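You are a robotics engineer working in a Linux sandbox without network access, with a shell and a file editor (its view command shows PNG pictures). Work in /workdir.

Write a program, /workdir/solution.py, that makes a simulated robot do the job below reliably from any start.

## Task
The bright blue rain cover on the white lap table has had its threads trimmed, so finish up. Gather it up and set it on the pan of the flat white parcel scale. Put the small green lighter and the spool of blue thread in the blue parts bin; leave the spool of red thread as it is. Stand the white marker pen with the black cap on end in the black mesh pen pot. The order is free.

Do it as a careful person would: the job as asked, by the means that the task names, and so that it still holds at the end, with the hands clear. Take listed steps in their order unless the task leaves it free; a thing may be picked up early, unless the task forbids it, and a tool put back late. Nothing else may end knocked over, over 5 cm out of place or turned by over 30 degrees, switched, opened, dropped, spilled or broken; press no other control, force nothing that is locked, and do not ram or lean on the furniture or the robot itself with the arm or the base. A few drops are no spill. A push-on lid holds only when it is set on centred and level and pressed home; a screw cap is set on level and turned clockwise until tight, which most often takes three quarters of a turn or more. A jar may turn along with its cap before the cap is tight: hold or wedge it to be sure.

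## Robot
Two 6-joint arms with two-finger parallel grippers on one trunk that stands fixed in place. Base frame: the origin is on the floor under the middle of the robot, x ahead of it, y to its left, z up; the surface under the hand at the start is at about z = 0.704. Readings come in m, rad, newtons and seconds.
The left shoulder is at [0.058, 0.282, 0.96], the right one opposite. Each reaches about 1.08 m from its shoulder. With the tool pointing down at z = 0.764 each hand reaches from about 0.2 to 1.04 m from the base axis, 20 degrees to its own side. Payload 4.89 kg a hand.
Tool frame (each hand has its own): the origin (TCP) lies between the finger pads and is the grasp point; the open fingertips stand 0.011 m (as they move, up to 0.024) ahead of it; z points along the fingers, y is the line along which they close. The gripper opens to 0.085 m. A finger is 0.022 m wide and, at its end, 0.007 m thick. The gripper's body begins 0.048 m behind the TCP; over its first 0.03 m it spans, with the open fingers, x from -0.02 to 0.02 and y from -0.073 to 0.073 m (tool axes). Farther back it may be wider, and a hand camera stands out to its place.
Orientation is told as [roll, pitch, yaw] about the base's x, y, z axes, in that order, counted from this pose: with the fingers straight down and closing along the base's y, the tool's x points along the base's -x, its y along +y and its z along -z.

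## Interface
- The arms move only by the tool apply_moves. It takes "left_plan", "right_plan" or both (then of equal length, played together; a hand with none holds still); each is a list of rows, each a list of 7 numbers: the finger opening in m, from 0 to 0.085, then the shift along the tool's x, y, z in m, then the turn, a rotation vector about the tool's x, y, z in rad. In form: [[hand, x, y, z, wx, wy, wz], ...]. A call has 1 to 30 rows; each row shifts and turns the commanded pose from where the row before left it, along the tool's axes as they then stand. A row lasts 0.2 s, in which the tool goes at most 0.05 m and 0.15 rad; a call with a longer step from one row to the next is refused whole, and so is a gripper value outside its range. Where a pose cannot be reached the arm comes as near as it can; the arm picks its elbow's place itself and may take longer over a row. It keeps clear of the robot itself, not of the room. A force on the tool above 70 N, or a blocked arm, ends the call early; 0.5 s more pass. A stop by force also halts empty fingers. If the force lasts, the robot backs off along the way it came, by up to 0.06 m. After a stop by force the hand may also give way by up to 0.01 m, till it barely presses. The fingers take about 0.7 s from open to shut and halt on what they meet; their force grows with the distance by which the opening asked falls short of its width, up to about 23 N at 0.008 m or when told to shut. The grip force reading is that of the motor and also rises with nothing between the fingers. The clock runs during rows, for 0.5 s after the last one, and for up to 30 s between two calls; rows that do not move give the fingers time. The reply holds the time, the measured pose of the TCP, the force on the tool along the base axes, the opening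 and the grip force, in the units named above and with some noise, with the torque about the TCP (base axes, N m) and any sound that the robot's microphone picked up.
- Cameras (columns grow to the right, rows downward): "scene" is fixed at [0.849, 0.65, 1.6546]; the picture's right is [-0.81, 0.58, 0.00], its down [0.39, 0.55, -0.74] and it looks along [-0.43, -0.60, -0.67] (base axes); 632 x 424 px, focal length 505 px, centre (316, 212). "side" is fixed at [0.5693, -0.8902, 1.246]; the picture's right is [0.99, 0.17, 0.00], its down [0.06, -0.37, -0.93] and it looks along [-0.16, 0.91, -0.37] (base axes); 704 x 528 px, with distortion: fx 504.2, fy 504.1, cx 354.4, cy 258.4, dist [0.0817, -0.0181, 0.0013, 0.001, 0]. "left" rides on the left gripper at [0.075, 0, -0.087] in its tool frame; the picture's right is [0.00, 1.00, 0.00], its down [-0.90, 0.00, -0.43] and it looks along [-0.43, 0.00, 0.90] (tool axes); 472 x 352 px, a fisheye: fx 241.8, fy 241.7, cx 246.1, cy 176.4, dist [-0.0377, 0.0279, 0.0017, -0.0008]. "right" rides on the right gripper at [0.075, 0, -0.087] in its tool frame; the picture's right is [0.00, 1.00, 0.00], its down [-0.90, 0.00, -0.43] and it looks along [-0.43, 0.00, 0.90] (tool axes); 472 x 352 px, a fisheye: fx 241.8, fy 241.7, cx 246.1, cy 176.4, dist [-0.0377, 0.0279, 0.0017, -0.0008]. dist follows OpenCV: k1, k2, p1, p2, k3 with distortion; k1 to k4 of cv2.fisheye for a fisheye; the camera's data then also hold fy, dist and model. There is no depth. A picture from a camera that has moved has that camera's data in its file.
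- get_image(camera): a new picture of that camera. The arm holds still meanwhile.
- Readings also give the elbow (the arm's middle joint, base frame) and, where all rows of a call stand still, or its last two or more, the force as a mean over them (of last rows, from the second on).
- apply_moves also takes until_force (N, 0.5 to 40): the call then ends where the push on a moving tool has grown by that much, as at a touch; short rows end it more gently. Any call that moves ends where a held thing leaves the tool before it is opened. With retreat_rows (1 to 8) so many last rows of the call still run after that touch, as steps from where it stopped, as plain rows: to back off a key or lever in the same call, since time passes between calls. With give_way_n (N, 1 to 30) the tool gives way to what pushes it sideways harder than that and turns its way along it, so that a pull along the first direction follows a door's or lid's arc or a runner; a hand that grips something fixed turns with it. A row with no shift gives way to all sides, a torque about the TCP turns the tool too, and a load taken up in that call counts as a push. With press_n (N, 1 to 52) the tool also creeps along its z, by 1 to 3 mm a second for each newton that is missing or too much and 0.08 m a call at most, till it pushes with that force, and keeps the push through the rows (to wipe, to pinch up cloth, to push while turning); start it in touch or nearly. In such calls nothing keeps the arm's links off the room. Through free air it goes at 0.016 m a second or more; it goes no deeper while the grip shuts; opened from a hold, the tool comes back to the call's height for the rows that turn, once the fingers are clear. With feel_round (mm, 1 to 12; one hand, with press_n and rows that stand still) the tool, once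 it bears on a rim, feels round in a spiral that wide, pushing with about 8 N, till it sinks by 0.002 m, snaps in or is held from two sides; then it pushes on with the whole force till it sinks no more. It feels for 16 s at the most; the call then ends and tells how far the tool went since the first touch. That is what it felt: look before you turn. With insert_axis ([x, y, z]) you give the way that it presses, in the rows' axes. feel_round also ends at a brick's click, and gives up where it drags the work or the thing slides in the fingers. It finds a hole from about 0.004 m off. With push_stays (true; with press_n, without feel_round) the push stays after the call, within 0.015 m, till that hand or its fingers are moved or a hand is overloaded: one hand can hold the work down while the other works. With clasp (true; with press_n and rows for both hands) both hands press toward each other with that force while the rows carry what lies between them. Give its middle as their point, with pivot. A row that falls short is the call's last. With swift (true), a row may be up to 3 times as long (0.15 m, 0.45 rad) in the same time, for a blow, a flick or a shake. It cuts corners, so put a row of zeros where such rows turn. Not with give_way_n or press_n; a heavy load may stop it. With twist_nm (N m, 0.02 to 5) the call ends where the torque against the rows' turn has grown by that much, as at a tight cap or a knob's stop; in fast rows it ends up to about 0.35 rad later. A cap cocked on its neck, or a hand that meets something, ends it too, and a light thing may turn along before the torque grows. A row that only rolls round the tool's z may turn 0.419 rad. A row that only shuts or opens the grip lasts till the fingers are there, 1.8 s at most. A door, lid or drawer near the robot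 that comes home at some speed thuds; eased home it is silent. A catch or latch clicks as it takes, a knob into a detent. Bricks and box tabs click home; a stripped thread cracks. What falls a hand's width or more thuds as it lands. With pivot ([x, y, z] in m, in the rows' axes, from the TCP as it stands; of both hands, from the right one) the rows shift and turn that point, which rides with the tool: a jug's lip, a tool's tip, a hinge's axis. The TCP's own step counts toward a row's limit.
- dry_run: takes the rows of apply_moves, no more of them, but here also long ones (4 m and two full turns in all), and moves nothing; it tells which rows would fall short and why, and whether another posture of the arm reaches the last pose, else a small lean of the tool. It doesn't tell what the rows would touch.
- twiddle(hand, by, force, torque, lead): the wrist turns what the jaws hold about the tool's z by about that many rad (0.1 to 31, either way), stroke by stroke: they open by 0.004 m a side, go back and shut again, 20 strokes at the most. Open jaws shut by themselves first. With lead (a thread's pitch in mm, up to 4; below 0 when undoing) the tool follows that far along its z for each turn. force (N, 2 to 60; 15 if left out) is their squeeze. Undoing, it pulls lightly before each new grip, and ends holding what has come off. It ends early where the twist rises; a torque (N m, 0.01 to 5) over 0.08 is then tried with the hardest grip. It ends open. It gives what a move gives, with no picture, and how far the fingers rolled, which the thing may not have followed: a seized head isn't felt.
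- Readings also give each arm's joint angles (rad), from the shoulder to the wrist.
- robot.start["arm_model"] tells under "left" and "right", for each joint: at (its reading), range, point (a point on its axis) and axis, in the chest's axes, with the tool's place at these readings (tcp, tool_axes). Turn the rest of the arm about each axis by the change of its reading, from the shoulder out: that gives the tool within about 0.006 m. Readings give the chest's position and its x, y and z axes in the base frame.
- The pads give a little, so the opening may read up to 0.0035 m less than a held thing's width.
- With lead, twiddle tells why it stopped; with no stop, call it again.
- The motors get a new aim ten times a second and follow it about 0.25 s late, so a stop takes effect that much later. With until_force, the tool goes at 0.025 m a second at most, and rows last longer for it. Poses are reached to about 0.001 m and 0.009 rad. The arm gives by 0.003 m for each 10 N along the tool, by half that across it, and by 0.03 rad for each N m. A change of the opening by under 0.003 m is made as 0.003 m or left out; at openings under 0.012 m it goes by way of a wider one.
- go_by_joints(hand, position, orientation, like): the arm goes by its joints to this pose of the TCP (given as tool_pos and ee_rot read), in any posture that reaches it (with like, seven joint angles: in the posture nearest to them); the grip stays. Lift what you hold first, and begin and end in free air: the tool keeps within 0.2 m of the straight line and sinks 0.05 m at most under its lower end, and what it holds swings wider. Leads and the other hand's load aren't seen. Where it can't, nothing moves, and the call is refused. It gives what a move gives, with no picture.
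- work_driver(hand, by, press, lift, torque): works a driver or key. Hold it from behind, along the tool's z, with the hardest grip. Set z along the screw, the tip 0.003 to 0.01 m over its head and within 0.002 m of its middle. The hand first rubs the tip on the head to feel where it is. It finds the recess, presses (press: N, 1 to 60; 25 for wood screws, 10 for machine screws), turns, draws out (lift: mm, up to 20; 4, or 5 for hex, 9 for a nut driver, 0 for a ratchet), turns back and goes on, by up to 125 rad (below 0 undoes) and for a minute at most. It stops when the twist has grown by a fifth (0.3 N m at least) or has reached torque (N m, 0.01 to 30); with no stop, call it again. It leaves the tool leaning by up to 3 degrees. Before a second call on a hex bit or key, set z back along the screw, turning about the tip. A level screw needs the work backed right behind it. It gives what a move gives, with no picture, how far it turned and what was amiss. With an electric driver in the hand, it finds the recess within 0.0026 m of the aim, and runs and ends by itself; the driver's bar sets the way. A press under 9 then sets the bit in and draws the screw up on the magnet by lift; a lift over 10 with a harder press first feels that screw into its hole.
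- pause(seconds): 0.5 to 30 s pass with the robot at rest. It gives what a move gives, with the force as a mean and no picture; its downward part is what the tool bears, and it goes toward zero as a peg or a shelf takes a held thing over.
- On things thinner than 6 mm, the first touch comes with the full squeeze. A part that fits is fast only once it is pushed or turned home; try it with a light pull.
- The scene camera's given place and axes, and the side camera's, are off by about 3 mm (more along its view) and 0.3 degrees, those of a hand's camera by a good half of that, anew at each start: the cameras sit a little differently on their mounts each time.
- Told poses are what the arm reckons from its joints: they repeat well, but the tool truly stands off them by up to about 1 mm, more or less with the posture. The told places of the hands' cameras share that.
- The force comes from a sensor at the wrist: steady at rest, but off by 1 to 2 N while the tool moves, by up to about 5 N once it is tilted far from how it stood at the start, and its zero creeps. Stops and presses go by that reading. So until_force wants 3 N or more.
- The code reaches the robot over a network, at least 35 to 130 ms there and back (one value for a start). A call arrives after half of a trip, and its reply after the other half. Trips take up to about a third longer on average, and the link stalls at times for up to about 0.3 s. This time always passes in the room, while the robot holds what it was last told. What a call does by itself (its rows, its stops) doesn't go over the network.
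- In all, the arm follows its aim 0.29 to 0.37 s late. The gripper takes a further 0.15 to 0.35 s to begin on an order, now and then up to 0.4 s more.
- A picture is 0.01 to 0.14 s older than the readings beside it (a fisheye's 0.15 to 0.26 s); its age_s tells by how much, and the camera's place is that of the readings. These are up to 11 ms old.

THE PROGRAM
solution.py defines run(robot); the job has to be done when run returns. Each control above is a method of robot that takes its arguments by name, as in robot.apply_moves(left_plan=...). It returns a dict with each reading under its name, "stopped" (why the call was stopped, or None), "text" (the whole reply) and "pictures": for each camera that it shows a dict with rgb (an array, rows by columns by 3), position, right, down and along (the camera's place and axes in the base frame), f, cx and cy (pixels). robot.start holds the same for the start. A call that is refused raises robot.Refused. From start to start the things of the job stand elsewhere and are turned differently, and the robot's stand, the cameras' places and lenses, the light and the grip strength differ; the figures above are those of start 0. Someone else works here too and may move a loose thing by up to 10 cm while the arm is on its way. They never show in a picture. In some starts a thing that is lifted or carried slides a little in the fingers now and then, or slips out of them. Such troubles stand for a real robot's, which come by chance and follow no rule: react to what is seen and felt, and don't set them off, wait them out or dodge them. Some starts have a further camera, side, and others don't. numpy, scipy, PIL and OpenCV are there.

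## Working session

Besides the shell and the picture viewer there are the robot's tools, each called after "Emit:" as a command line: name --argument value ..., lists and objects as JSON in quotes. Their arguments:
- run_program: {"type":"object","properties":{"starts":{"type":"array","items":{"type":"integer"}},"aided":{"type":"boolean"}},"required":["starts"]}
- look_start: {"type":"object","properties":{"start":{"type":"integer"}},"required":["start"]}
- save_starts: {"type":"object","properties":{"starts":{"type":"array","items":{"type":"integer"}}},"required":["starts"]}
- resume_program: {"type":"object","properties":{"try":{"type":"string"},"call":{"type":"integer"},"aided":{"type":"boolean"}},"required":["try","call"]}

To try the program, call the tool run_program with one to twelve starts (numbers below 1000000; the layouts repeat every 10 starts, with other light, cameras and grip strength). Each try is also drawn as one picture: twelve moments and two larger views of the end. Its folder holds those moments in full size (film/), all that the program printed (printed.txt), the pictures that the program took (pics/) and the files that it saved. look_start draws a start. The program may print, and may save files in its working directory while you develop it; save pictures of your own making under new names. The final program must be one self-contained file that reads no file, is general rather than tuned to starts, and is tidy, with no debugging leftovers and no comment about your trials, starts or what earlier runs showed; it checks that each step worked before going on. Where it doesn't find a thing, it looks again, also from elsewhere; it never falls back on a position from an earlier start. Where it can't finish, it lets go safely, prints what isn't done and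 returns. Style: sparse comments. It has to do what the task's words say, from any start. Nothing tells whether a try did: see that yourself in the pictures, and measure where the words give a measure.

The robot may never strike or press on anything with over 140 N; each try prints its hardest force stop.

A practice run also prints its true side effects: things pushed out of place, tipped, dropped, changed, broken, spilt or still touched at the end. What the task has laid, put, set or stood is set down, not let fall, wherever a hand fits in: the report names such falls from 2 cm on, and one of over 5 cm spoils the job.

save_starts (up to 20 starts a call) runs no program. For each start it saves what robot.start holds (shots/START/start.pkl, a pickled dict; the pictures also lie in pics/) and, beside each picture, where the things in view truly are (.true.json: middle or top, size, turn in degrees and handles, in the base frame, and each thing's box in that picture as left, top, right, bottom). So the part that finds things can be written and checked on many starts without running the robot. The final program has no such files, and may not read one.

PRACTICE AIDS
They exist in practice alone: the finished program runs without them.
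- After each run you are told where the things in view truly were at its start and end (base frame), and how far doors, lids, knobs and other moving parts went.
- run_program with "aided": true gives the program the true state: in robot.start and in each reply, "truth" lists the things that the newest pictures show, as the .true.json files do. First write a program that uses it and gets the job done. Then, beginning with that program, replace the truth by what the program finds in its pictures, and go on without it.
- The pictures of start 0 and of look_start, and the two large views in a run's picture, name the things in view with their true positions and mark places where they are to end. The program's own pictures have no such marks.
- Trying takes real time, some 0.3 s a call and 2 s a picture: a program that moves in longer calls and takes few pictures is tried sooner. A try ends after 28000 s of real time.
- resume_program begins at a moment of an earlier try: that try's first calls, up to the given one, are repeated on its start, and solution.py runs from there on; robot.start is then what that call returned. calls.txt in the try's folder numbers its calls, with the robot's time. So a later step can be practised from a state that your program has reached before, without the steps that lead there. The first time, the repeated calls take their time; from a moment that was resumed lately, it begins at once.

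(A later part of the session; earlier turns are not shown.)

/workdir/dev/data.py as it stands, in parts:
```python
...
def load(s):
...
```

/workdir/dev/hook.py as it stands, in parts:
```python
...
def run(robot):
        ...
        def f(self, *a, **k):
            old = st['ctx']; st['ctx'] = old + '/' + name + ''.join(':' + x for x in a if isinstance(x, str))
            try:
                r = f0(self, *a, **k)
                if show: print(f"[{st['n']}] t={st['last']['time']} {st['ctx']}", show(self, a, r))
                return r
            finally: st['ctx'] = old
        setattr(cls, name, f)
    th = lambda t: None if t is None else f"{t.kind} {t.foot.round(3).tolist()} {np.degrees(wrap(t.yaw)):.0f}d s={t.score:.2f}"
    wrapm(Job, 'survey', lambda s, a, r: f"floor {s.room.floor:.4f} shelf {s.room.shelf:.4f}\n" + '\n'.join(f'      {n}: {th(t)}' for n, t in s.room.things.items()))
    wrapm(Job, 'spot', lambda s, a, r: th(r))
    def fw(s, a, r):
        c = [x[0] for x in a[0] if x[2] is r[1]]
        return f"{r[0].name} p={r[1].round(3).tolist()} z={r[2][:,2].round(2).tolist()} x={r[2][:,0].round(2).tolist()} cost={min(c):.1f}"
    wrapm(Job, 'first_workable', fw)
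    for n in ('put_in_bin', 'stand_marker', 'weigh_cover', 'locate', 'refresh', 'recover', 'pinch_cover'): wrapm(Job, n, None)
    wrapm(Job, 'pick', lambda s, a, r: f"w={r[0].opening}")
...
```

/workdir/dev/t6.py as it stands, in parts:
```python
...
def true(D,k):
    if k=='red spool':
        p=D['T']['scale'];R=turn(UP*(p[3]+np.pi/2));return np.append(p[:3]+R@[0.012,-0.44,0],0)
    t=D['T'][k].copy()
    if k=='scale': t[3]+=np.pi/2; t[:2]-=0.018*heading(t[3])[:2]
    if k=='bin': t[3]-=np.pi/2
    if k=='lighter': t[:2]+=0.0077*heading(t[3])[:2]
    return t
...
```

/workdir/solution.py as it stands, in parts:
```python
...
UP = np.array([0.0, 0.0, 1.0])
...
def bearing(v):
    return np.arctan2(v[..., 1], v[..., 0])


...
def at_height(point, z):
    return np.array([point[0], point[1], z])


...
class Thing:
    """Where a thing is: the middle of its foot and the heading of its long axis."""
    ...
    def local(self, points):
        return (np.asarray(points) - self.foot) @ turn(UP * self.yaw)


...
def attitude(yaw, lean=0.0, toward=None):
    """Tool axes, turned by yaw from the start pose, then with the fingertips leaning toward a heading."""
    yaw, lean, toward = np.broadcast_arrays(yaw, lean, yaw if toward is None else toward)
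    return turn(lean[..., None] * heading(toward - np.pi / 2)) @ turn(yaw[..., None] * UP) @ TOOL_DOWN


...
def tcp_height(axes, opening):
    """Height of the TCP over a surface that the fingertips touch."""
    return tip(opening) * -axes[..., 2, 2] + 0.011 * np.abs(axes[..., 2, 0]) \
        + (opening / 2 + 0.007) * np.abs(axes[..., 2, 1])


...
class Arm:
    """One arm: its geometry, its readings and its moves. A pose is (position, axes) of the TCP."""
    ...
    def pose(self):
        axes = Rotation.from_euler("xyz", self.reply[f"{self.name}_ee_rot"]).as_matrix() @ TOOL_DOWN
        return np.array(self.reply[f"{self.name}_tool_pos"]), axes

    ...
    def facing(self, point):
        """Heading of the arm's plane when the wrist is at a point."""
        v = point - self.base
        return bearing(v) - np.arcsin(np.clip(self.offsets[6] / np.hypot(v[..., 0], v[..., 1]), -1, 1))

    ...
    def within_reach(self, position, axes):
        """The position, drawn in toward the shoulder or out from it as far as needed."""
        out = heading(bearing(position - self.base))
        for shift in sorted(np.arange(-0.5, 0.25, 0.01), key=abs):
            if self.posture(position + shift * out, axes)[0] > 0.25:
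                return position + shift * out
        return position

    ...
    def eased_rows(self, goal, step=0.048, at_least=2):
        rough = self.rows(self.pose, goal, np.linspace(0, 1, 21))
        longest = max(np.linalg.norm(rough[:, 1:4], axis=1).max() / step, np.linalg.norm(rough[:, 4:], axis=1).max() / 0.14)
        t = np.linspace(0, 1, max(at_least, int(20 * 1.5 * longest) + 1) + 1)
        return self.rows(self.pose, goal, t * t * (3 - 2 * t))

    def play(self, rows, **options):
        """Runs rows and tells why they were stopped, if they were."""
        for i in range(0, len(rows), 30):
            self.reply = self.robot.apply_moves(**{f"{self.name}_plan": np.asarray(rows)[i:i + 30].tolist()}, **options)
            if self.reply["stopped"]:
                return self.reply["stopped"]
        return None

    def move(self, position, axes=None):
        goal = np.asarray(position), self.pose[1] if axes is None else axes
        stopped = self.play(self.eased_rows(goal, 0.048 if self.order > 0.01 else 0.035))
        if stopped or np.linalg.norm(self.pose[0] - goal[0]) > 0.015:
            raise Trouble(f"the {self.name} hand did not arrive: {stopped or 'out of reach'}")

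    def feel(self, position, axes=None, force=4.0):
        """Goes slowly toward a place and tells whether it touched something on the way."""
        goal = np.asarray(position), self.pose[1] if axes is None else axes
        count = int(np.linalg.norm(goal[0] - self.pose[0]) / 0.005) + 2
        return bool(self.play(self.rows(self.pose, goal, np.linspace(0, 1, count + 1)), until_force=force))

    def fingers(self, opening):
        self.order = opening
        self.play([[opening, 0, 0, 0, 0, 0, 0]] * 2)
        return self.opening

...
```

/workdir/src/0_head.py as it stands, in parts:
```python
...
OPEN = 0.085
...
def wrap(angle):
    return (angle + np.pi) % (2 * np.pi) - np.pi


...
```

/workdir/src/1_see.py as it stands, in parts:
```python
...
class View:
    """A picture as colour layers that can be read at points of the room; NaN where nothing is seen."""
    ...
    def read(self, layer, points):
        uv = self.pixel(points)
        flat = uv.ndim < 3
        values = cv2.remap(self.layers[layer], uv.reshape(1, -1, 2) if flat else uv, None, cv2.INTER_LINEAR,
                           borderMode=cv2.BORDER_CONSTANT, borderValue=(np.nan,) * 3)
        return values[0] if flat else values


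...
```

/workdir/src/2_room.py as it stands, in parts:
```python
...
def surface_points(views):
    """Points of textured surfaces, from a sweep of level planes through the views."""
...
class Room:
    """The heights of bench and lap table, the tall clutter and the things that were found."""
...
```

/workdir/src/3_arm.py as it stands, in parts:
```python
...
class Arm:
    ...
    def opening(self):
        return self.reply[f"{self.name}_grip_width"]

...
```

View /workdir/runs/006_start30/film.png

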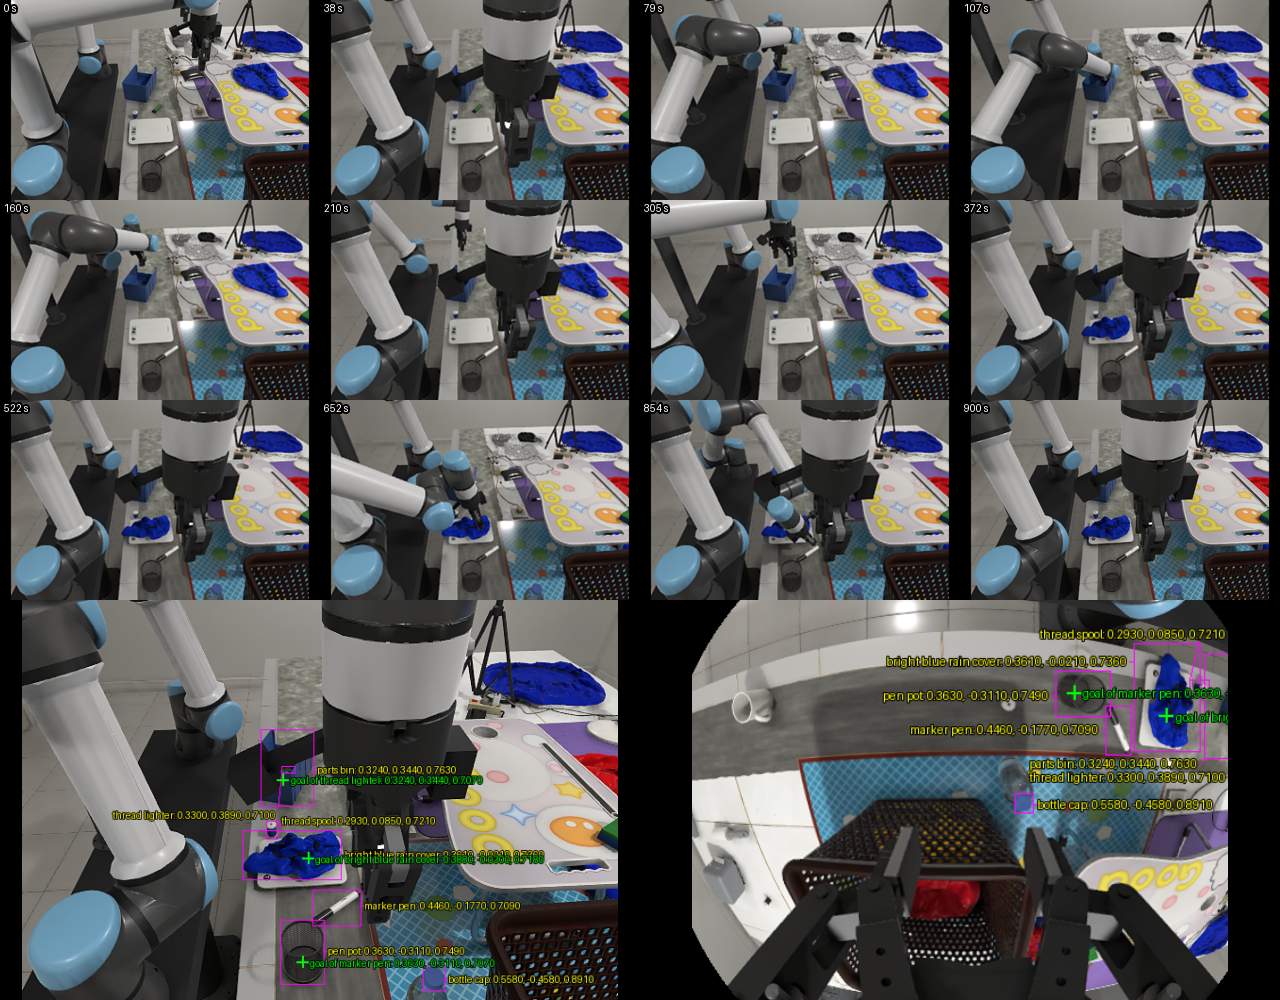

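```bash
cd /workdir; cat dev/t8.py; cat dev/mm.py; cat dev/data.py; python3 - <<'E'
import pickle,numpy as np
L=pickle.load(open('runs/006_start30/log.pkl','rb'))
m=L['start']['arm_model']['left']
np.set_printoptions(precision=3,suppress=True)
for k,v in m.items(): print(k,np.array(v))
for i,p in enumerate(L['pics']): print(i,p['n'],p['cam'],p['ctx']) if i<60 else None
E
```

```text
import sys;sys.path.insert(0,'dev')
from t6 import *
exec(open('src/2_room.py').read())
ims=[]
for s in (20,22,23,24,27,28):
    D=load(s);V=[View(P) for P in D['survey']+[D['start']['pictures'][c] for c in HANDS+('scene',)]]
    t=time.time();X=surface_points(V);print(time.time()-t,len(X))
    H=np.zeros((210,340));i=((X[:,0]-0.15)/0.005+.5).astype(int).clip(0,209);j=((X[:,1]+0.85)/0.005+.5).astype(int).clip(0,339);np.maximum.at(H,(i,j),X[:,2])
    im=cv2.applyColorMap((np.clip((H-0.62)/0.5,0,1)*255).astype(np.uint8),cv2.COLORMAP_JET)*(H>0)[...,None].astype(np.uint8)
    c=D['T']['cap'];cv2.circle(im,(int((c[1]+.85)/.005),int((c[0]-.15)/.005)),7,(255,255,255))
    ims.append(cv2.resize(im[::-1,::-1],None,fx=1.5,fy=1.5,interpolation=0))
cv2.imwrite('dev/m1.png',np.vstack([np.hstack(ims[:3]),np.hstack(ims[3:])]))
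import sys,cv2,numpy as np
# mm.py out ncols scale files...
out=sys.argv[1];nc=int(sys.argv[2]);sc=float(sys.argv[3])
ims=[]
for f in sys.argv[4:]:
    im=cv2.imread(f); im=cv2.resize(im,None,fx=sc*472/im.shape[1],fy=sc*472/im.shape[1],interpolation=cv2.INTER_AREA if sc*472<im.shape[1] else cv2.INTER_CUBIC)
    cv2.putText(im,f.split('/')[-1][:-4],(3,14),0,0.5,(0,255,255),1); ims.append(im)
H=max(i.shape[0] for i in ims);W=max(i.shape[1] for i in ims)
nr=(len(ims)+nc-1)//nc
M=np.zeros((nr*H,nc*W,3),np.uint8)
for k,i in enumerate(ims): M[k//nc*H:k//nc*H+i.shape[0],k%nc*W:k%nc*W+i.shape[1]]=i
cv2.imwrite(out,M)
import pickle,glob,numpy as np
NAMES={'marker':'marker pen','pot':'pen pot','lighter':'thread lighter','spool':'thread spool','scale':'parcel scale pan','bin':'parts bin','cover':'bright blue rain cover','lap':'lap table','cap':'bottle cap'}
def load(s):
    D=pickle.load(open(sorted(glob.glob(f'runs/*_start{s}/data.pkl'))[-1],'rb'))
    T={}
    for k,n in NAMES.items():
        c=[t for t in D['truth'] if t['name']==n]
        if c:
            t=max(c,key=lambda t:t.get('centre',t.get('top'))[1]); T[k]=np.array([*t.get('centre',t.get('top')),np.radians(t.get('yaw',0))])
    D['T']=T; return D
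at [-0.005  0.032  0.     1.443  1.475  1.571 -0.005]
range [[-2.967  2.967]
 [-1.658  1.955]
 [ 0.     0.   ]
 [ 0.035  2.862]
 [-1.152  4.765]
 [-2.967  2.967]
 [-3.054  3.054]]
point [[0.06  0.42  0.   ]
 [0.061 0.282 0.   ]
 [0.061 0.282 0.   ]
 [0.074 0.413 0.425]
 [0.464 0.415 0.462]
 [0.465 0.288 0.462]
 [0.565 0.289 0.362]]
axis [[ 0.     0.    -1.   ]
 [-0.005  1.     0.   ]
 [ 0.     0.     0.   ]
 [-0.005  1.     0.   ]
 [ 0.005 -1.     0.   ]
 [ 1.     0.005 -0.   ]
 [ 0.     0.     1.   ]]
slides [False False False False False False False]
tcp [0.565 0.289 0.22 ]
tool_axes [[-1.  0.  0.]
 [ 0.  1. -0.]
 [-0. -0. -1.]]
0 3 left /survey
1 4 right /survey
2 6 left /survey
3 7 right /survey
4 9 left /survey
5 10 right /survey
6 12 left /survey
7 13 right /survey
8 15 left /survey
9 16 right /survey
10 18 left /survey
11 19 right /survey
12 21 left /survey
13 22 right /survey
14 25 left /put_in_bin:lighter/locate:bin
15 28 left /put_in_bin:lighter/pick:lighter/locate:lighter
16 33 right /put_in_bin:lighter/pick:lighter
17 44 right /put_in_bin:lighter
18 49 right /put_in_bin:lighter
19 57 right /put_in_bin:lighter
20 61 right /put_in_bin:lighter
21 70 left /is_in_bin:lighter
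22 73 left /put_in_bin:spool/locate:bin
23 76 left /put_in_bin:spool/pick:spool/locate:spool
24 81 right /put_in_bin:spool/pick:spool
25 91 right /put_in_bin:spool
26 95 right /put_in_bin:spool
27 100 right /put_in_bin:spool
28 105 right /put_in_bin:spool
29 116 left /is_in_bin:spool
30 119 left /is_in_bin:spool
31 122 left /is_in_bin:spool
32 126 right /stand_marker/locate:pot
33 129 right /stand_marker/pick:marker/locate:marker
34 134 left /stand_marker/pick:marker
35 138 left /stand_marker/pick:marker
36 148 left /stand_marker
37 151 left /stand_marker/locate:pot
38 154 left /stand_marker/locate:pot
39 157 left /stand_marker/locate:pot
40 167 right /marker_stands
41 170 right /marker_stands
42 173 right /marker_stands
43 176 right /weigh_cover/locate:scale
44 182 right /weigh_cover/pinch_cover
45 188 right /weigh_cover/pinch_cover
46 193 left /weigh_cover
47 194 scene /weigh_cover
48 195 side /weigh_cover
49 196 right /weigh_cover
50 202 right /cover_on_pan
51 205 right /cover_on_pan
52 209 left /put_in_bin:spool/locate:bin
53 212 left /put_in_bin:spool/pick:spool/locate:spool
54 217 right /put_in_bin:spool/pick:spool
55 221 left /put_in_bin:spool/pick:spool/locate:spool
56 226 right /put_in_bin:spool/pick:spool
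57 230 left /put_in_bin:spool/pick:spool/locate:spool
58 235 right /put_in_bin:spool/pick:spool
59 239 left /put_in_bin:spool/pick:spool/locate:spool
```

```bash
cd /workdir; cat > dev/lg.py <<'E'
import sys,pickle,glob,time
sys.path.insert(0,'dev')
src=''.join(open(f).read() for f in sorted(glob.glob('/workdir/src/[0-9]*.py')))
exec(src)
np.set_printoptions(precision=3,suppress=True,linewidth=160)
def loadlog(run): return pickle.load(open(glob.glob(f'/workdir/runs/{run}*/log.pkl')[-1],'rb'))
def view(P): return View(P['pic'],P['read'].get(P['cam']+'_grip_width',OPEN))
def th(t): return None if t is None else f"{t.kind} {t.foot.round(3).tolist()} {np.degrees(wrap(t.yaw)):.0f}d s={t.score:.2f}"
def montage(L,ids,nc=3,sc=1,out='dev/m1.png'):
    ims=[]
    for i in ids:
        im=L['pics'][i]['pic']['rgb'][...,::-1].copy(); im=cv2.resize(im,(int(472*sc),int(352*sc)),interpolation=cv2.INTER_CUBIC if sc>1 else cv2.INTER_AREA)
        cv2.putText(im,f"{i} n{L['pics'][i]['n']} {L['pics'][i]['ctx'][-30:]}",(3,14),0,0.45,(0,255,255),1); ims.append(im)
    while len(ims)%nc: ims.append(ims[0]*0)
    cv2.imwrite(out,np.vstack([np.hstack(ims[i:i+nc]) for i in range(0,len(ims),nc)]))
E
python3 - <<'E'
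exec(open('dev/lg.py').read())
L=loadlog('006')
montage(L,[17,18,20,24,54,33,34,36,37],3,1)
V=[view(P) for P in L['pics'][:14]]
t=time.time();X=surface_points(V);print(time.time()-t,len(X))
H=np.zeros((210,340));i=((X[:,0]-0.15)/0.005+.5).astype(int).clip(0,209);j=((X[:,1]+0.85)/0.005+.5).astype(int).clip(0,339);np.maximum.at(H,(i,j),X[:,2])
im=cv2.applyColorMap((np.clip((H-0.62)/0.5,0,1)*255).astype(np.uint8),cv2.COLORMAP_JET)*(H>0)[...,None].astype(np.uint8)
R=Room(V)
top=((R.field<0).sum(2)*0.01+R.floor)[30:135,10:180]; top=np.kron(top,np.ones((2,2)))
im2=cv2.applyColorMap((np.clip((top-0.62)/0.5,0,1)*255).astype(np.uint8),cv2.COLORMAP_JET)*(top>0.72)[...,None].astype(np.uint8)
cv2.imwrite('dev/m2.png',cv2.resize(np.hstack([im[::-1,::-1],im2[::-1,::-1]]),None,fx=2,fy=2,interpolation=0))
E
```

```text
3.472727060317993 49250
```

View /workdir/dev/m1.png

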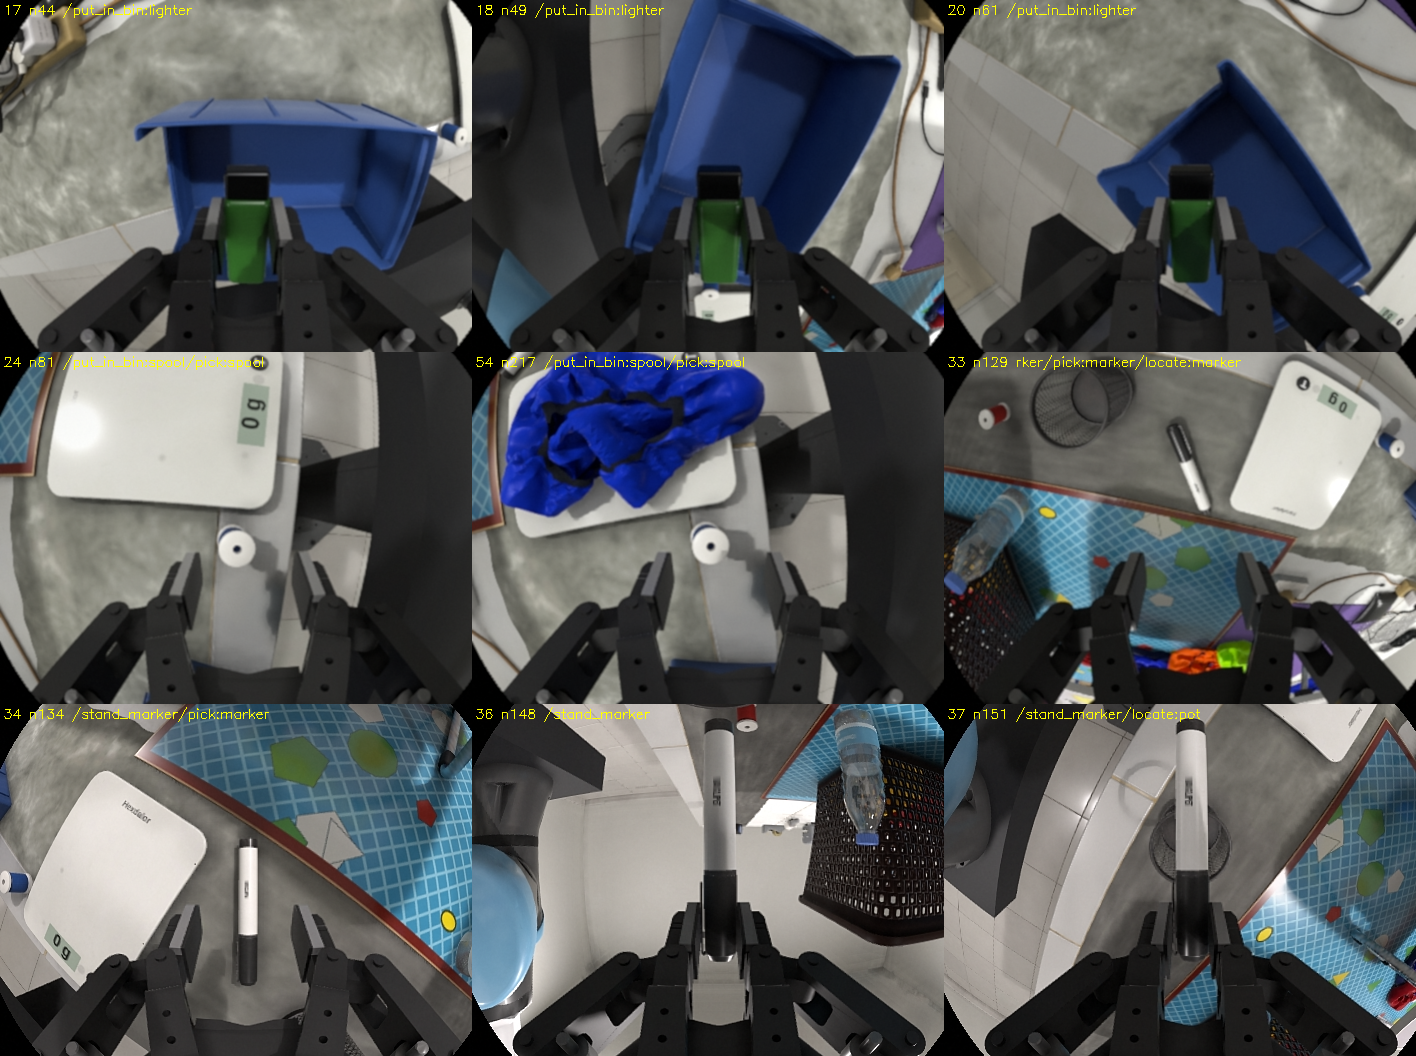

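View /workdir/dev/m2.png

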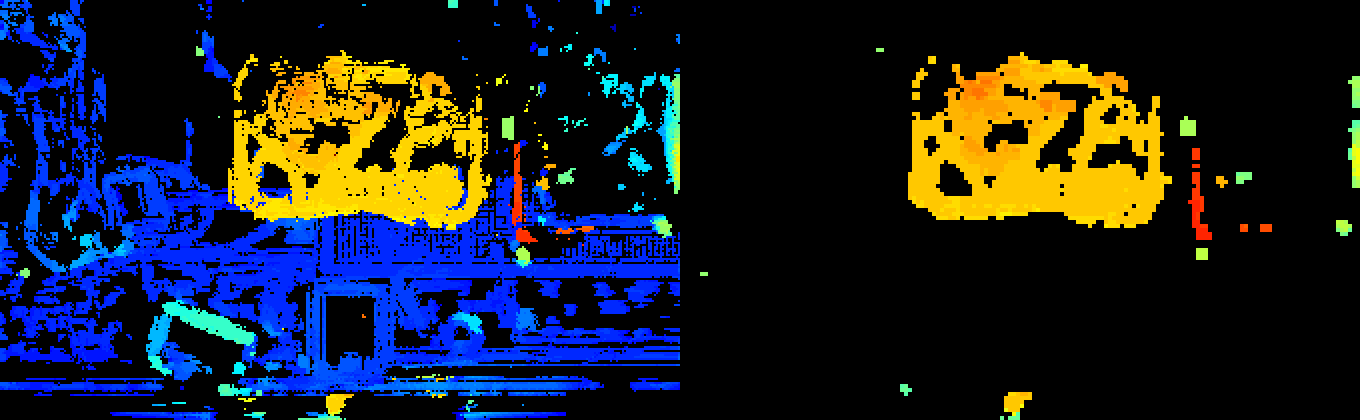

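```bash
cd /workdir; python3 - <<'E'
exec(open('dev/lg.py').read())
L=loadlog('006')
for t in L['start']['truth']: print(t)
print(L['truth']['bright blue rain cover'])
for i in (44,45,46,47,48,49,50,51):
    print(i,[t for t in L['pics'][i]['truth'] if 'cover' in t['name']])
montage(L,[43,44,45,46,47,48,49,50,51],3,1)
import glob
for s in range(20):
    import json
    T=json.load(open(glob.glob(f'shots/{s}/pics/*scene.true.json')[0]))
    T=T if isinstance(T,list) else T.get('things',T)
    if s<10: print(s,[{k:v for k,v in t.items() if k!='box'} for t in T if 'cover' in t['name']])
E
```

```text
{'name': 'marker pen', 'centre': [0.442, -0.176, 0.709], 'size': [0.135, 0.02, 0.018], 'yaw': -145.0, 'tilt': 0, 'foot_top_z': [0.7, 0.718]}
{'name': 'pen pot', 'centre': [0.363, -0.311, 0.749], 'size': [0.08, 0.08, 0.098], 'yaw': 115.0, 'tilt': 0, 'foot_top_z': [0.7, 0.798]}
{'name': 'thread spool', 'centre': [0.29, 0.085, 0.721], 'size': [0.028, 0.028, 0.043], 'yaw': 9.0, 'tilt': 0, 'foot_top_z': [0.7, 0.743]}
{'name': 'parts bin', 'centre': [0.324, 0.344, 0.762], 'size': [0.15, 0.235, 0.125], 'yaw': 161.0, 'tilt': 0, 'foot_top_z': [0.7, 0.825], 'handles': [[0.362, 0.452, 0.765]]}
{'name': 'thread lighter', 'centre': [0.416, 0.15, 0.706], 'size': [0.081, 0.024, 0.012], 'yaw': 51.0, 'tilt': 0, 'foot_top_z': [0.7, 0.712]}
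{'name': 'bright blue rain cover', 'centre': [0.894, 0.033, 0.96], 'corners': [[0.999, 0.147, 0.959], [0.823, 0.135, 0.956], [0.798, -0.011, 0.958], [0.948, -0.127, 0.972]], 'top_z': 0.986, 'own_corners': [[0.809, 0.12, 0.967], [0.803, -0.018, 0.959], [0.954, -0.12, 0.971], [0.999, 0.147, 0.959]], 'lies_open': 0.9, 'neck': [0.983, 0.017, 0.953]}
{'name': 'parcel scale pan', 'top': [0.388, -0.03, 0.718], 'size': [0.146, 0.14], 'yaw': -90.0}
{'name': 'bottle cap', 'centre': [0.558, -0.458, 0.891], 'size': [0.031, 0.031, 0.013], 'yaw': 110.0, 'tilt': 0, 'foot_top_z': [0.884, 0.897]}
{'name': 'lap table', 'centre': [0.852, -0.051, 0.931], 'size': [0.6, 0.403, 0.038], 'yaw': -90.0, 'tilt': 0, 'foot_top_z': [0.912, 0.95]}
{'name': 'bright blue rain cover', 'centre': [0.361, -0.021, 0.736], 'corners': [[0.471, 0.006, 0.736], [0.337, 0.046, 0.735], [0.223, -0.051, 0.714], [0.437, -0.088, 0.729]], 'top_z': 0.776, 'own_corners': [[0.402, -0.003, 0.718], [0.34, 0.028, 0.723], [0.228, -0.058, 0.715], [0.429, -0.024, 0.718]], 'lies_open': 0.54, 'neck': [0.364, -0.093, 0.73]}
44 [{'name': 'bright blue rain cover', 'centre': [0.894, 0.033, 0.96], 'corners': [[0.999, 0.147, 0.959], [0.823, 0.135, 0.956], [0.798, -0.011, 0.958], [0.948, -0.127, 0.972]], 'top_z': 0.986, 'own_corners': [[0.809, 0.12, 0.967], [0.803, -0.018, 0.959], [0.954, -0.12, 0.971], [0.999, 0.147, 0.959]], 'lies_open': 0.9, 'neck': [0.983, 0.017, 0.953]}, {'name': 'lime rain cover', 'centre': [1.012, 0.142, 0.735], 'corners': [[1.139, 0.156, 0.753], [1.091, 0.225, 0.747], [0.901, 0.148, 0.738], [0.933, 0.049, 0.705]], 'top_z': 0.773, 'own_corners': [[0.962, 0.187, 0.737], [0.917, 0.06, 0.704], [1.116, 0.127, 0.748], [1.106, 0.22, 0.762]], 'lies_open': 0.7, 'neck': [1.129, 0.14, 0.749]}]
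45 [{'name': 'bright blue rain cover', 'centre': [0.794, -0.01, 1.12], 'corners': [[0.847, 0.055, 1.059], [0.78, 0.071, 1.136], [0.738, -0.084, 1.062], [0.848, -0.053, 1.092]], 'top_z': 1.195, 'own_corners': [[0.783, 0.025, 1.099], [0.763, 0.012, 1.139], [0.75, -0.085, 1.041], [0.827, 0.04, 1.034]], 'lies_open': 0.32, 'neck': [0.828, -0.049, 1.101]}]
46 [{'name': 'bright blue rain cover', 'centre': [0.376, -0.026, 0.886], 'corners': [[0.452, -0.034, 0.811], [0.429, 0.038, 0.888], [0.283, -0.027, 0.837], [0.375, -0.097, 0.861]], 'top_z': 0.963, 'own_corners': [[0.39, 0.002, 0.858], [0.376, 0.011, 0.908], [0.287, -0.039, 0.816], [0.427, -0.024, 0.792]], 'lies_open': 0.33, 'neck': [0.366, -0.078, 0.869]}]
47 [{'name': 'bright blue rain cover', 'centre': [0.375, -0.026, 0.886], 'corners': [[0.453, -0.027, 0.814], [0.428, 0.038, 0.887], [0.282, -0.027, 0.837], [0.375, -0.097, 0.861]], 'top_z': 0.963, 'own_corners': [[0.39, 0.002, 0.858], [0.376, 0.011, 0.908], [0.287, -0.038, 0.816], [0.425, -0.023, 0.792]], 'lies_open': 0.33, 'neck': [0.365, -0.078, 0.869]}]
48 [{'name': 'bright blue rain cover', 'centre': [0.375, -0.026, 0.886], 'corners': [[0.453, -0.026, 0.814], [0.428, 0.038, 0.888], [0.281, -0.027, 0.838], [0.374, -0.097, 0.861]], 'top_z': 0.963, 'own_corners': [[0.39, 0.002, 0.858], [0.376, 0.011, 0.908], [0.286, -0.038, 0.817], [0.425, -0.023, 0.792]], 'lies_open': 0.32, 'neck': [0.365, -0.078, 0.869]}]
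49 [{'name': 'bright blue rain cover', 'centre': [0.376, -0.026, 0.886], 'corners': [[0.454, -0.027, 0.814], [0.429, 0.038, 0.888], [0.282, -0.028, 0.838], [0.375, -0.097, 0.861]], 'top_z': 0.963, 'own_corners': [[0.391, 0.002, 0.858], [0.376, 0.011, 0.908], [0.286, -0.039, 0.816], [0.426, -0.024, 0.792]], 'lies_open': 0.33, 'neck': [0.365, -0.078, 0.87]}]
50 [{'name': 'bright blue rain cover', 'centre': [0.361, -0.021, 0.736], 'corners': [[0.471, 0.006, 0.736], [0.337, 0.046, 0.735], [0.223, -0.051, 0.714], [0.437, -0.088, 0.729]], 'top_z': 0.776, 'own_corners': [[0.402, -0.003, 0.718], [0.34, 0.028, 0.723], [0.228, -0.058, 0.715], [0.429, -0.024, 0.718]], 'lies_open': 0.54, 'neck': [0.364, -0.093, 0.73]}]
51 [{'name': 'bright blue rain cover', 'centre': [0.361, -0.021, 0.736], 'corners': [[0.471, 0.006, 0.736], [0.337, 0.046, 0.735], [0.223, -0.051, 0.714], [0.437, -0.088, 0.729]], 'top_z': 0.776, 'own_corners': [[0.402, -0.003, 0.718], [0.34, 0.028, 0.723], [0.228, -0.058, 0.715], [0.429, -0.024, 0.718]], 'lies_open': 0.54, 'neck': [0.364, -0.093, 0.73]}]
0 [{'name': 'bright blue rain cover', 'centre': [0.894, 0.033, 0.96], 'corners': [[0.999, 0.147, 0.959], [0.823, 0.135, 0.956], [0.798, -0.011, 0.958], [0.948, -0.127, 0.972]], 'top_z': 0.986, 'own_corners': [[0.809, 0.119, 0.967], [0.803, -0.018, 0.959], [0.954, -0.12, 0.971], [0.999, 0.147, 0.959]], 'lies_open': 0.9, 'neck': [0.983, 0.017, 0.953]}]
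1 [{'name': 'bright blue rain cover', 'centre': [0.894, 0.033, 0.96], 'corners': [[0.999, 0.147, 0.959], [0.823, 0.135, 0.956], [0.798, -0.011, 0.958], [0.948, -0.127, 0.972]], 'top_z': 0.986, 'own_corners': [[0.809, 0.12, 0.967], [0.803, -0.018, 0.959], [0.954, -0.12, 0.971], [0.999, 0.147, 0.959]], 'lies_open': 0.9, 'neck': [0.983, 0.017, 0.953]}]
2 [{'name': 'bright blue rain cover', 'centre': [0.844, -0.017, 0.96], 'corners': [[0.949, 0.097, 0.959], [0.773, 0.085, 0.956], [0.748, -0.061, 0.958], [0.898, -0.177, 0.972]], 'top_z': 0.986, 'own_corners': [[0.759, 0.07, 0.967], [0.753, -0.068, 0.959], [0.904, -0.17, 0.971], [0.949, 0.097, 0.959]], 'lies_open': 0.9, 'neck': [0.933, -0.033, 0.953]}]
3 [{'name': 'bright blue rain cover', 'centre': [0.894, 0.033, 0.96], 'corners': [[0.999, 0.147, 0.959], [0.823, 0.135, 0.956], [0.798, -0.011, 0.958], [0.948, -0.127, 0.972]], 'top_z': 0.986, 'own_corners': [[0.809, 0.12, 0.967], [0.803, -0.018, 0.959], [0.954, -0.12, 0.971], [0.999, 0.147, 0.959]], 'lies_open': 0.9, 'neck': [0.983, 0.017, 0.953]}]
4 [{'name': 'bright blue rain cover', 'centre': [0.938, -0.255, 0.96], 'corners': [[1.093, -0.249, 0.959], [0.961, -0.133, 0.956], [0.839, -0.219, 0.958], [0.864, -0.407, 0.972]], 'top_z': 0.986, 'own_corners': [[0.939, -0.134, 0.967], [0.838, -0.227, 0.959], [0.872, -0.406, 0.971], [1.093, -0.249, 0.959]], 'lies_open': 0.9, 'neck': [0.99, -0.33, 0.953]}]
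5 [{'name': 'bright blue rain cover', 'centre': [0.938, -0.255, 0.96], 'corners': [[1.093, -0.249, 0.959], [0.961, -0.132, 0.956], [0.839, -0.219, 0.958], [0.864, -0.406, 0.972]], 'top_z': 0.986, 'own_corners': [[0.94, -0.134, 0.967], [0.838, -0.227, 0.959], [0.872, -0.405, 0.971], [1.093, -0.249, 0.959]], 'lies_open': 0.9, 'neck': [0.99, -0.33, 0.953]}]
6 [{'name': 'bright blue rain cover', 'centre': [0.844, -0.017, 0.96], 'corners': [[0.949, 0.097, 0.959], [0.773, 0.085, 0.956], [0.748, -0.061, 0.958], [0.898, -0.177, 0.972]], 'top_z': 0.986, 'own_corners': [[0.759, 0.069, 0.967], [0.753, -0.068, 0.959], [0.904, -0.17, 0.971], [0.949, 0.097, 0.959]], 'lies_open': 0.9, 'neck': [0.933, -0.033, 0.953]}]
7 [{'name': 'bright blue rain cover', 'centre': [1.009, -0.255, 0.96], 'corners': [[1.164, -0.249, 0.959], [1.031, -0.133, 0.956], [0.91, -0.219, 0.958], [0.934, -0.407, 0.972]], 'top_z': 0.986, 'own_corners': [[1.01, -0.134, 0.967], [0.909, -0.227, 0.959], [0.943, -0.406, 0.971], [1.164, -0.249, 0.959]], 'lies_open': 0.9, 'neck': [1.061, -0.33, 0.953]}]
8 [{'name': 'bright blue rain cover', 'centre': [0.938, -0.326, 0.96], 'corners': [[1.093, -0.32, 0.959], [0.961, -0.203, 0.956], [0.839, -0.289, 0.958], [0.864, -0.477, 0.972]], 'top_z': 0.986, 'own_corners': [[0.94, -0.204, 0.967], [0.838, -0.298, 0.959], [0.872, -0.476, 0.971], [1.093, -0.32, 0.959]], 'lies_open': 0.9, 'neck': [0.99, -0.4, 0.953]}]
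9 [{'name': 'bright blue rain cover', 'centre': [0.938, -0.255, 0.96], 'corners': [[1.093, -0.249, 0.959], [0.961, -0.133, 0.956], [0.839, -0.219, 0.958], [0.864, -0.407, 0.972]], 'top_z': 0.986, 'own_corners': [[0.939, -0.134, 0.967], [0.838, -0.227, 0.959], [0.872, -0.406, 0.971], [1.093, -0.249, 0.959]], 'lies_open': 0.9, 'neck': [0.99, -0.33, 0.953]}]
```

View /workdir/dev/m1.png

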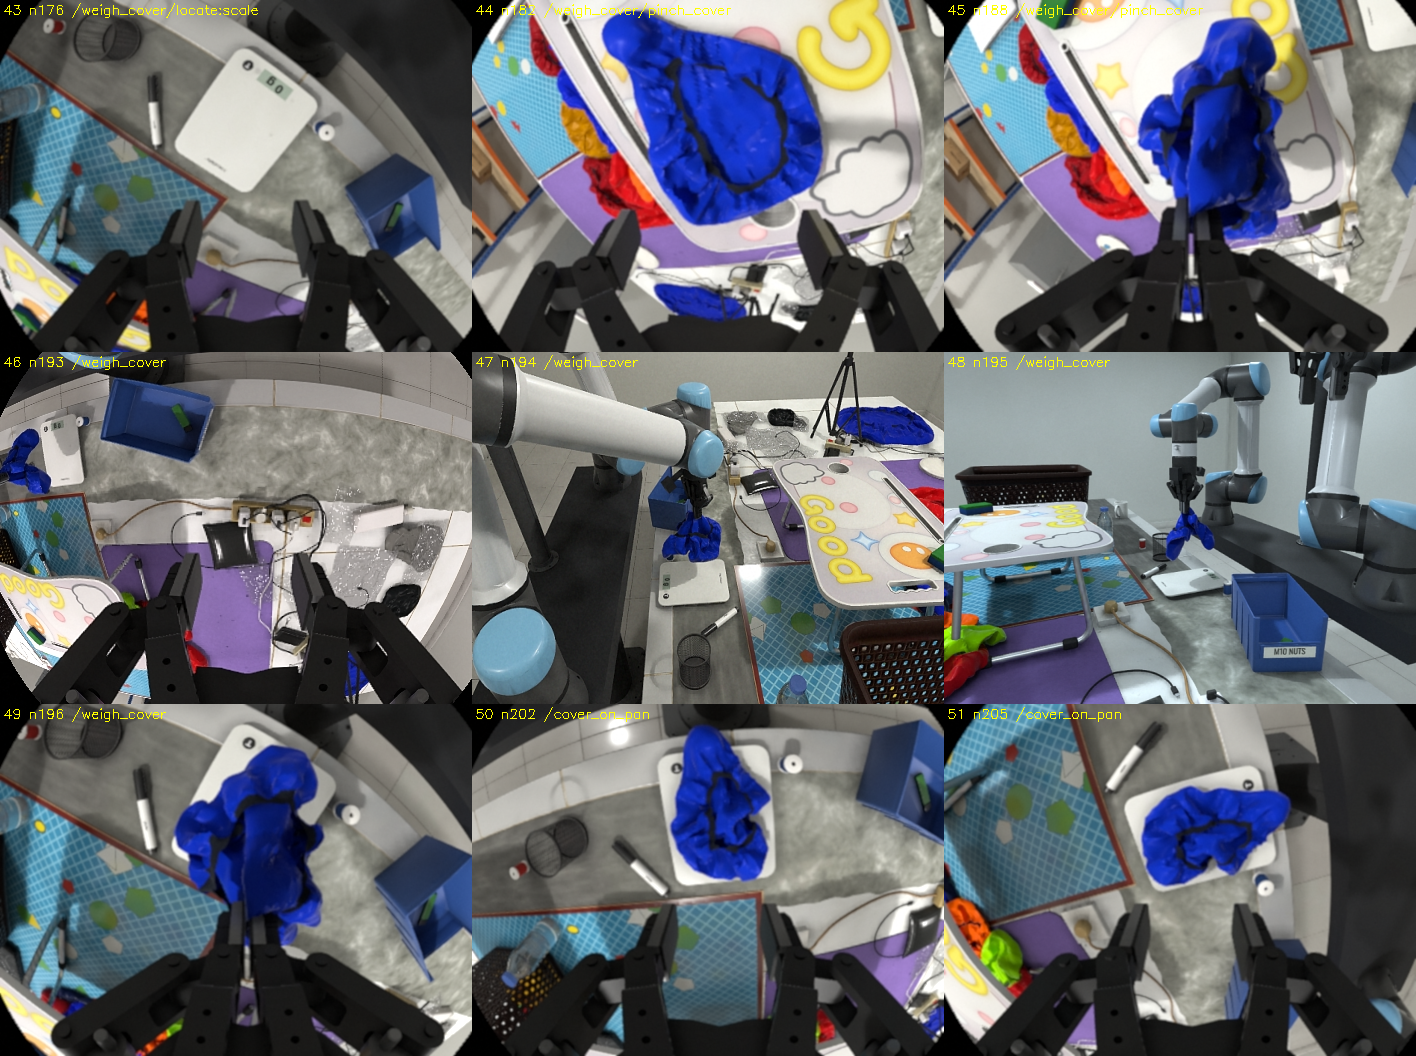

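```bash
cd /workdir
cat > dev/x_cloth.py <<'E'


import os
def run(robot):
    rng = np.random.default_rng(int.from_bytes(os.urandom(4), 'little'))
    T = {t['name']: t for t in robot.start['truth']}
    cv, pan = T['bright blue rain cover'], np.array(T['parcel scale pan']['top'])
    pyaw = np.radians(T['parcel scale pan']['yaw'] + 90)
    c = np.array(cv['centre']); nose = np.array(cv['own_corners'][2]) - c; nose[2] = 0; nose /= np.linalg.norm(nose)
    off = rng.choice([0.0, 0.02, 0.04]); twirl = rng.choice([0, 2.5, 4.5]); low = rng.choice([0.04, 0.06])
    arm = Arm(robot, 'right')
    p = c + off * nose; p[2] = 0.95
    f = arm.facing(p)
    yaw = bearing(nose) + np.pi / 2
    yaw = f + (yaw - f + np.pi / 2) % np.pi - np.pi / 2
    axes = attitude(yaw, 0.25, f)
    pos = p + tcp_height(axes, OPEN) * UP - 0.02 * axes[:, 2] * [1, 1, 0]
    arm.move(at_height(arm.pose[0], 1.15))
    arm.move(pos - 0.12 * axes[:, 2], axes)
    arm.move(pos - 0.035 * axes[:, 2], axes)
    arm.feel(pos - 0.02 * UP, axes)
    arm.move(arm.pose[0] + (tcp_height(axes, 0.0) - tcp_height(axes, OPEN) - 0.004) * UP)
    w = arm.fingers(0.0)
    arm.move(arm.within_reach(arm.pose[0] + 0.22 * UP, axes))
    f = arm.facing(pan)
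    y0 = f - twirl / 2
    arm.move(at_height(pan + [0.05, 0, 0], 1.15), attitude(y0))
    arm.move(pan + 0.2 * UP)
    def tr(cam='right'):
        o = robot.get_image(camera=cam)
        return next((t for t in o['truth'] if t['name'] == 'bright blue rain cover'), None)
    h = tr('scene')
    arm.play(arm.eased_rows((pan + 0.12 * UP, attitude(y0)), 0.02))
    arm.play(arm.eased_rows((pan + low * UP, attitude(y0 + twirl)), 0.02))
    arm.fingers(0.045)
    arm.move(pan + 0.25 * UP + [0.03, 0, 0])
    t = tr()
    P = Thing('p', pan, pyaw)
    print('RES', f'off={off} twirl={twirl} low={low} w={w}', 'hang', h and h['lies_open'], 'open', t['lies_open'], 'c', P.local(t['centre']).round(3).tolist(),
          'corners', (P.local(t['corners'])[:, :2] * 1000).round().astype(int).tolist(), 'top', t['top_z'])
E
cat src/[0-3]*.py dev/x_cloth.py > solution.py
```

```text
(no output)
```

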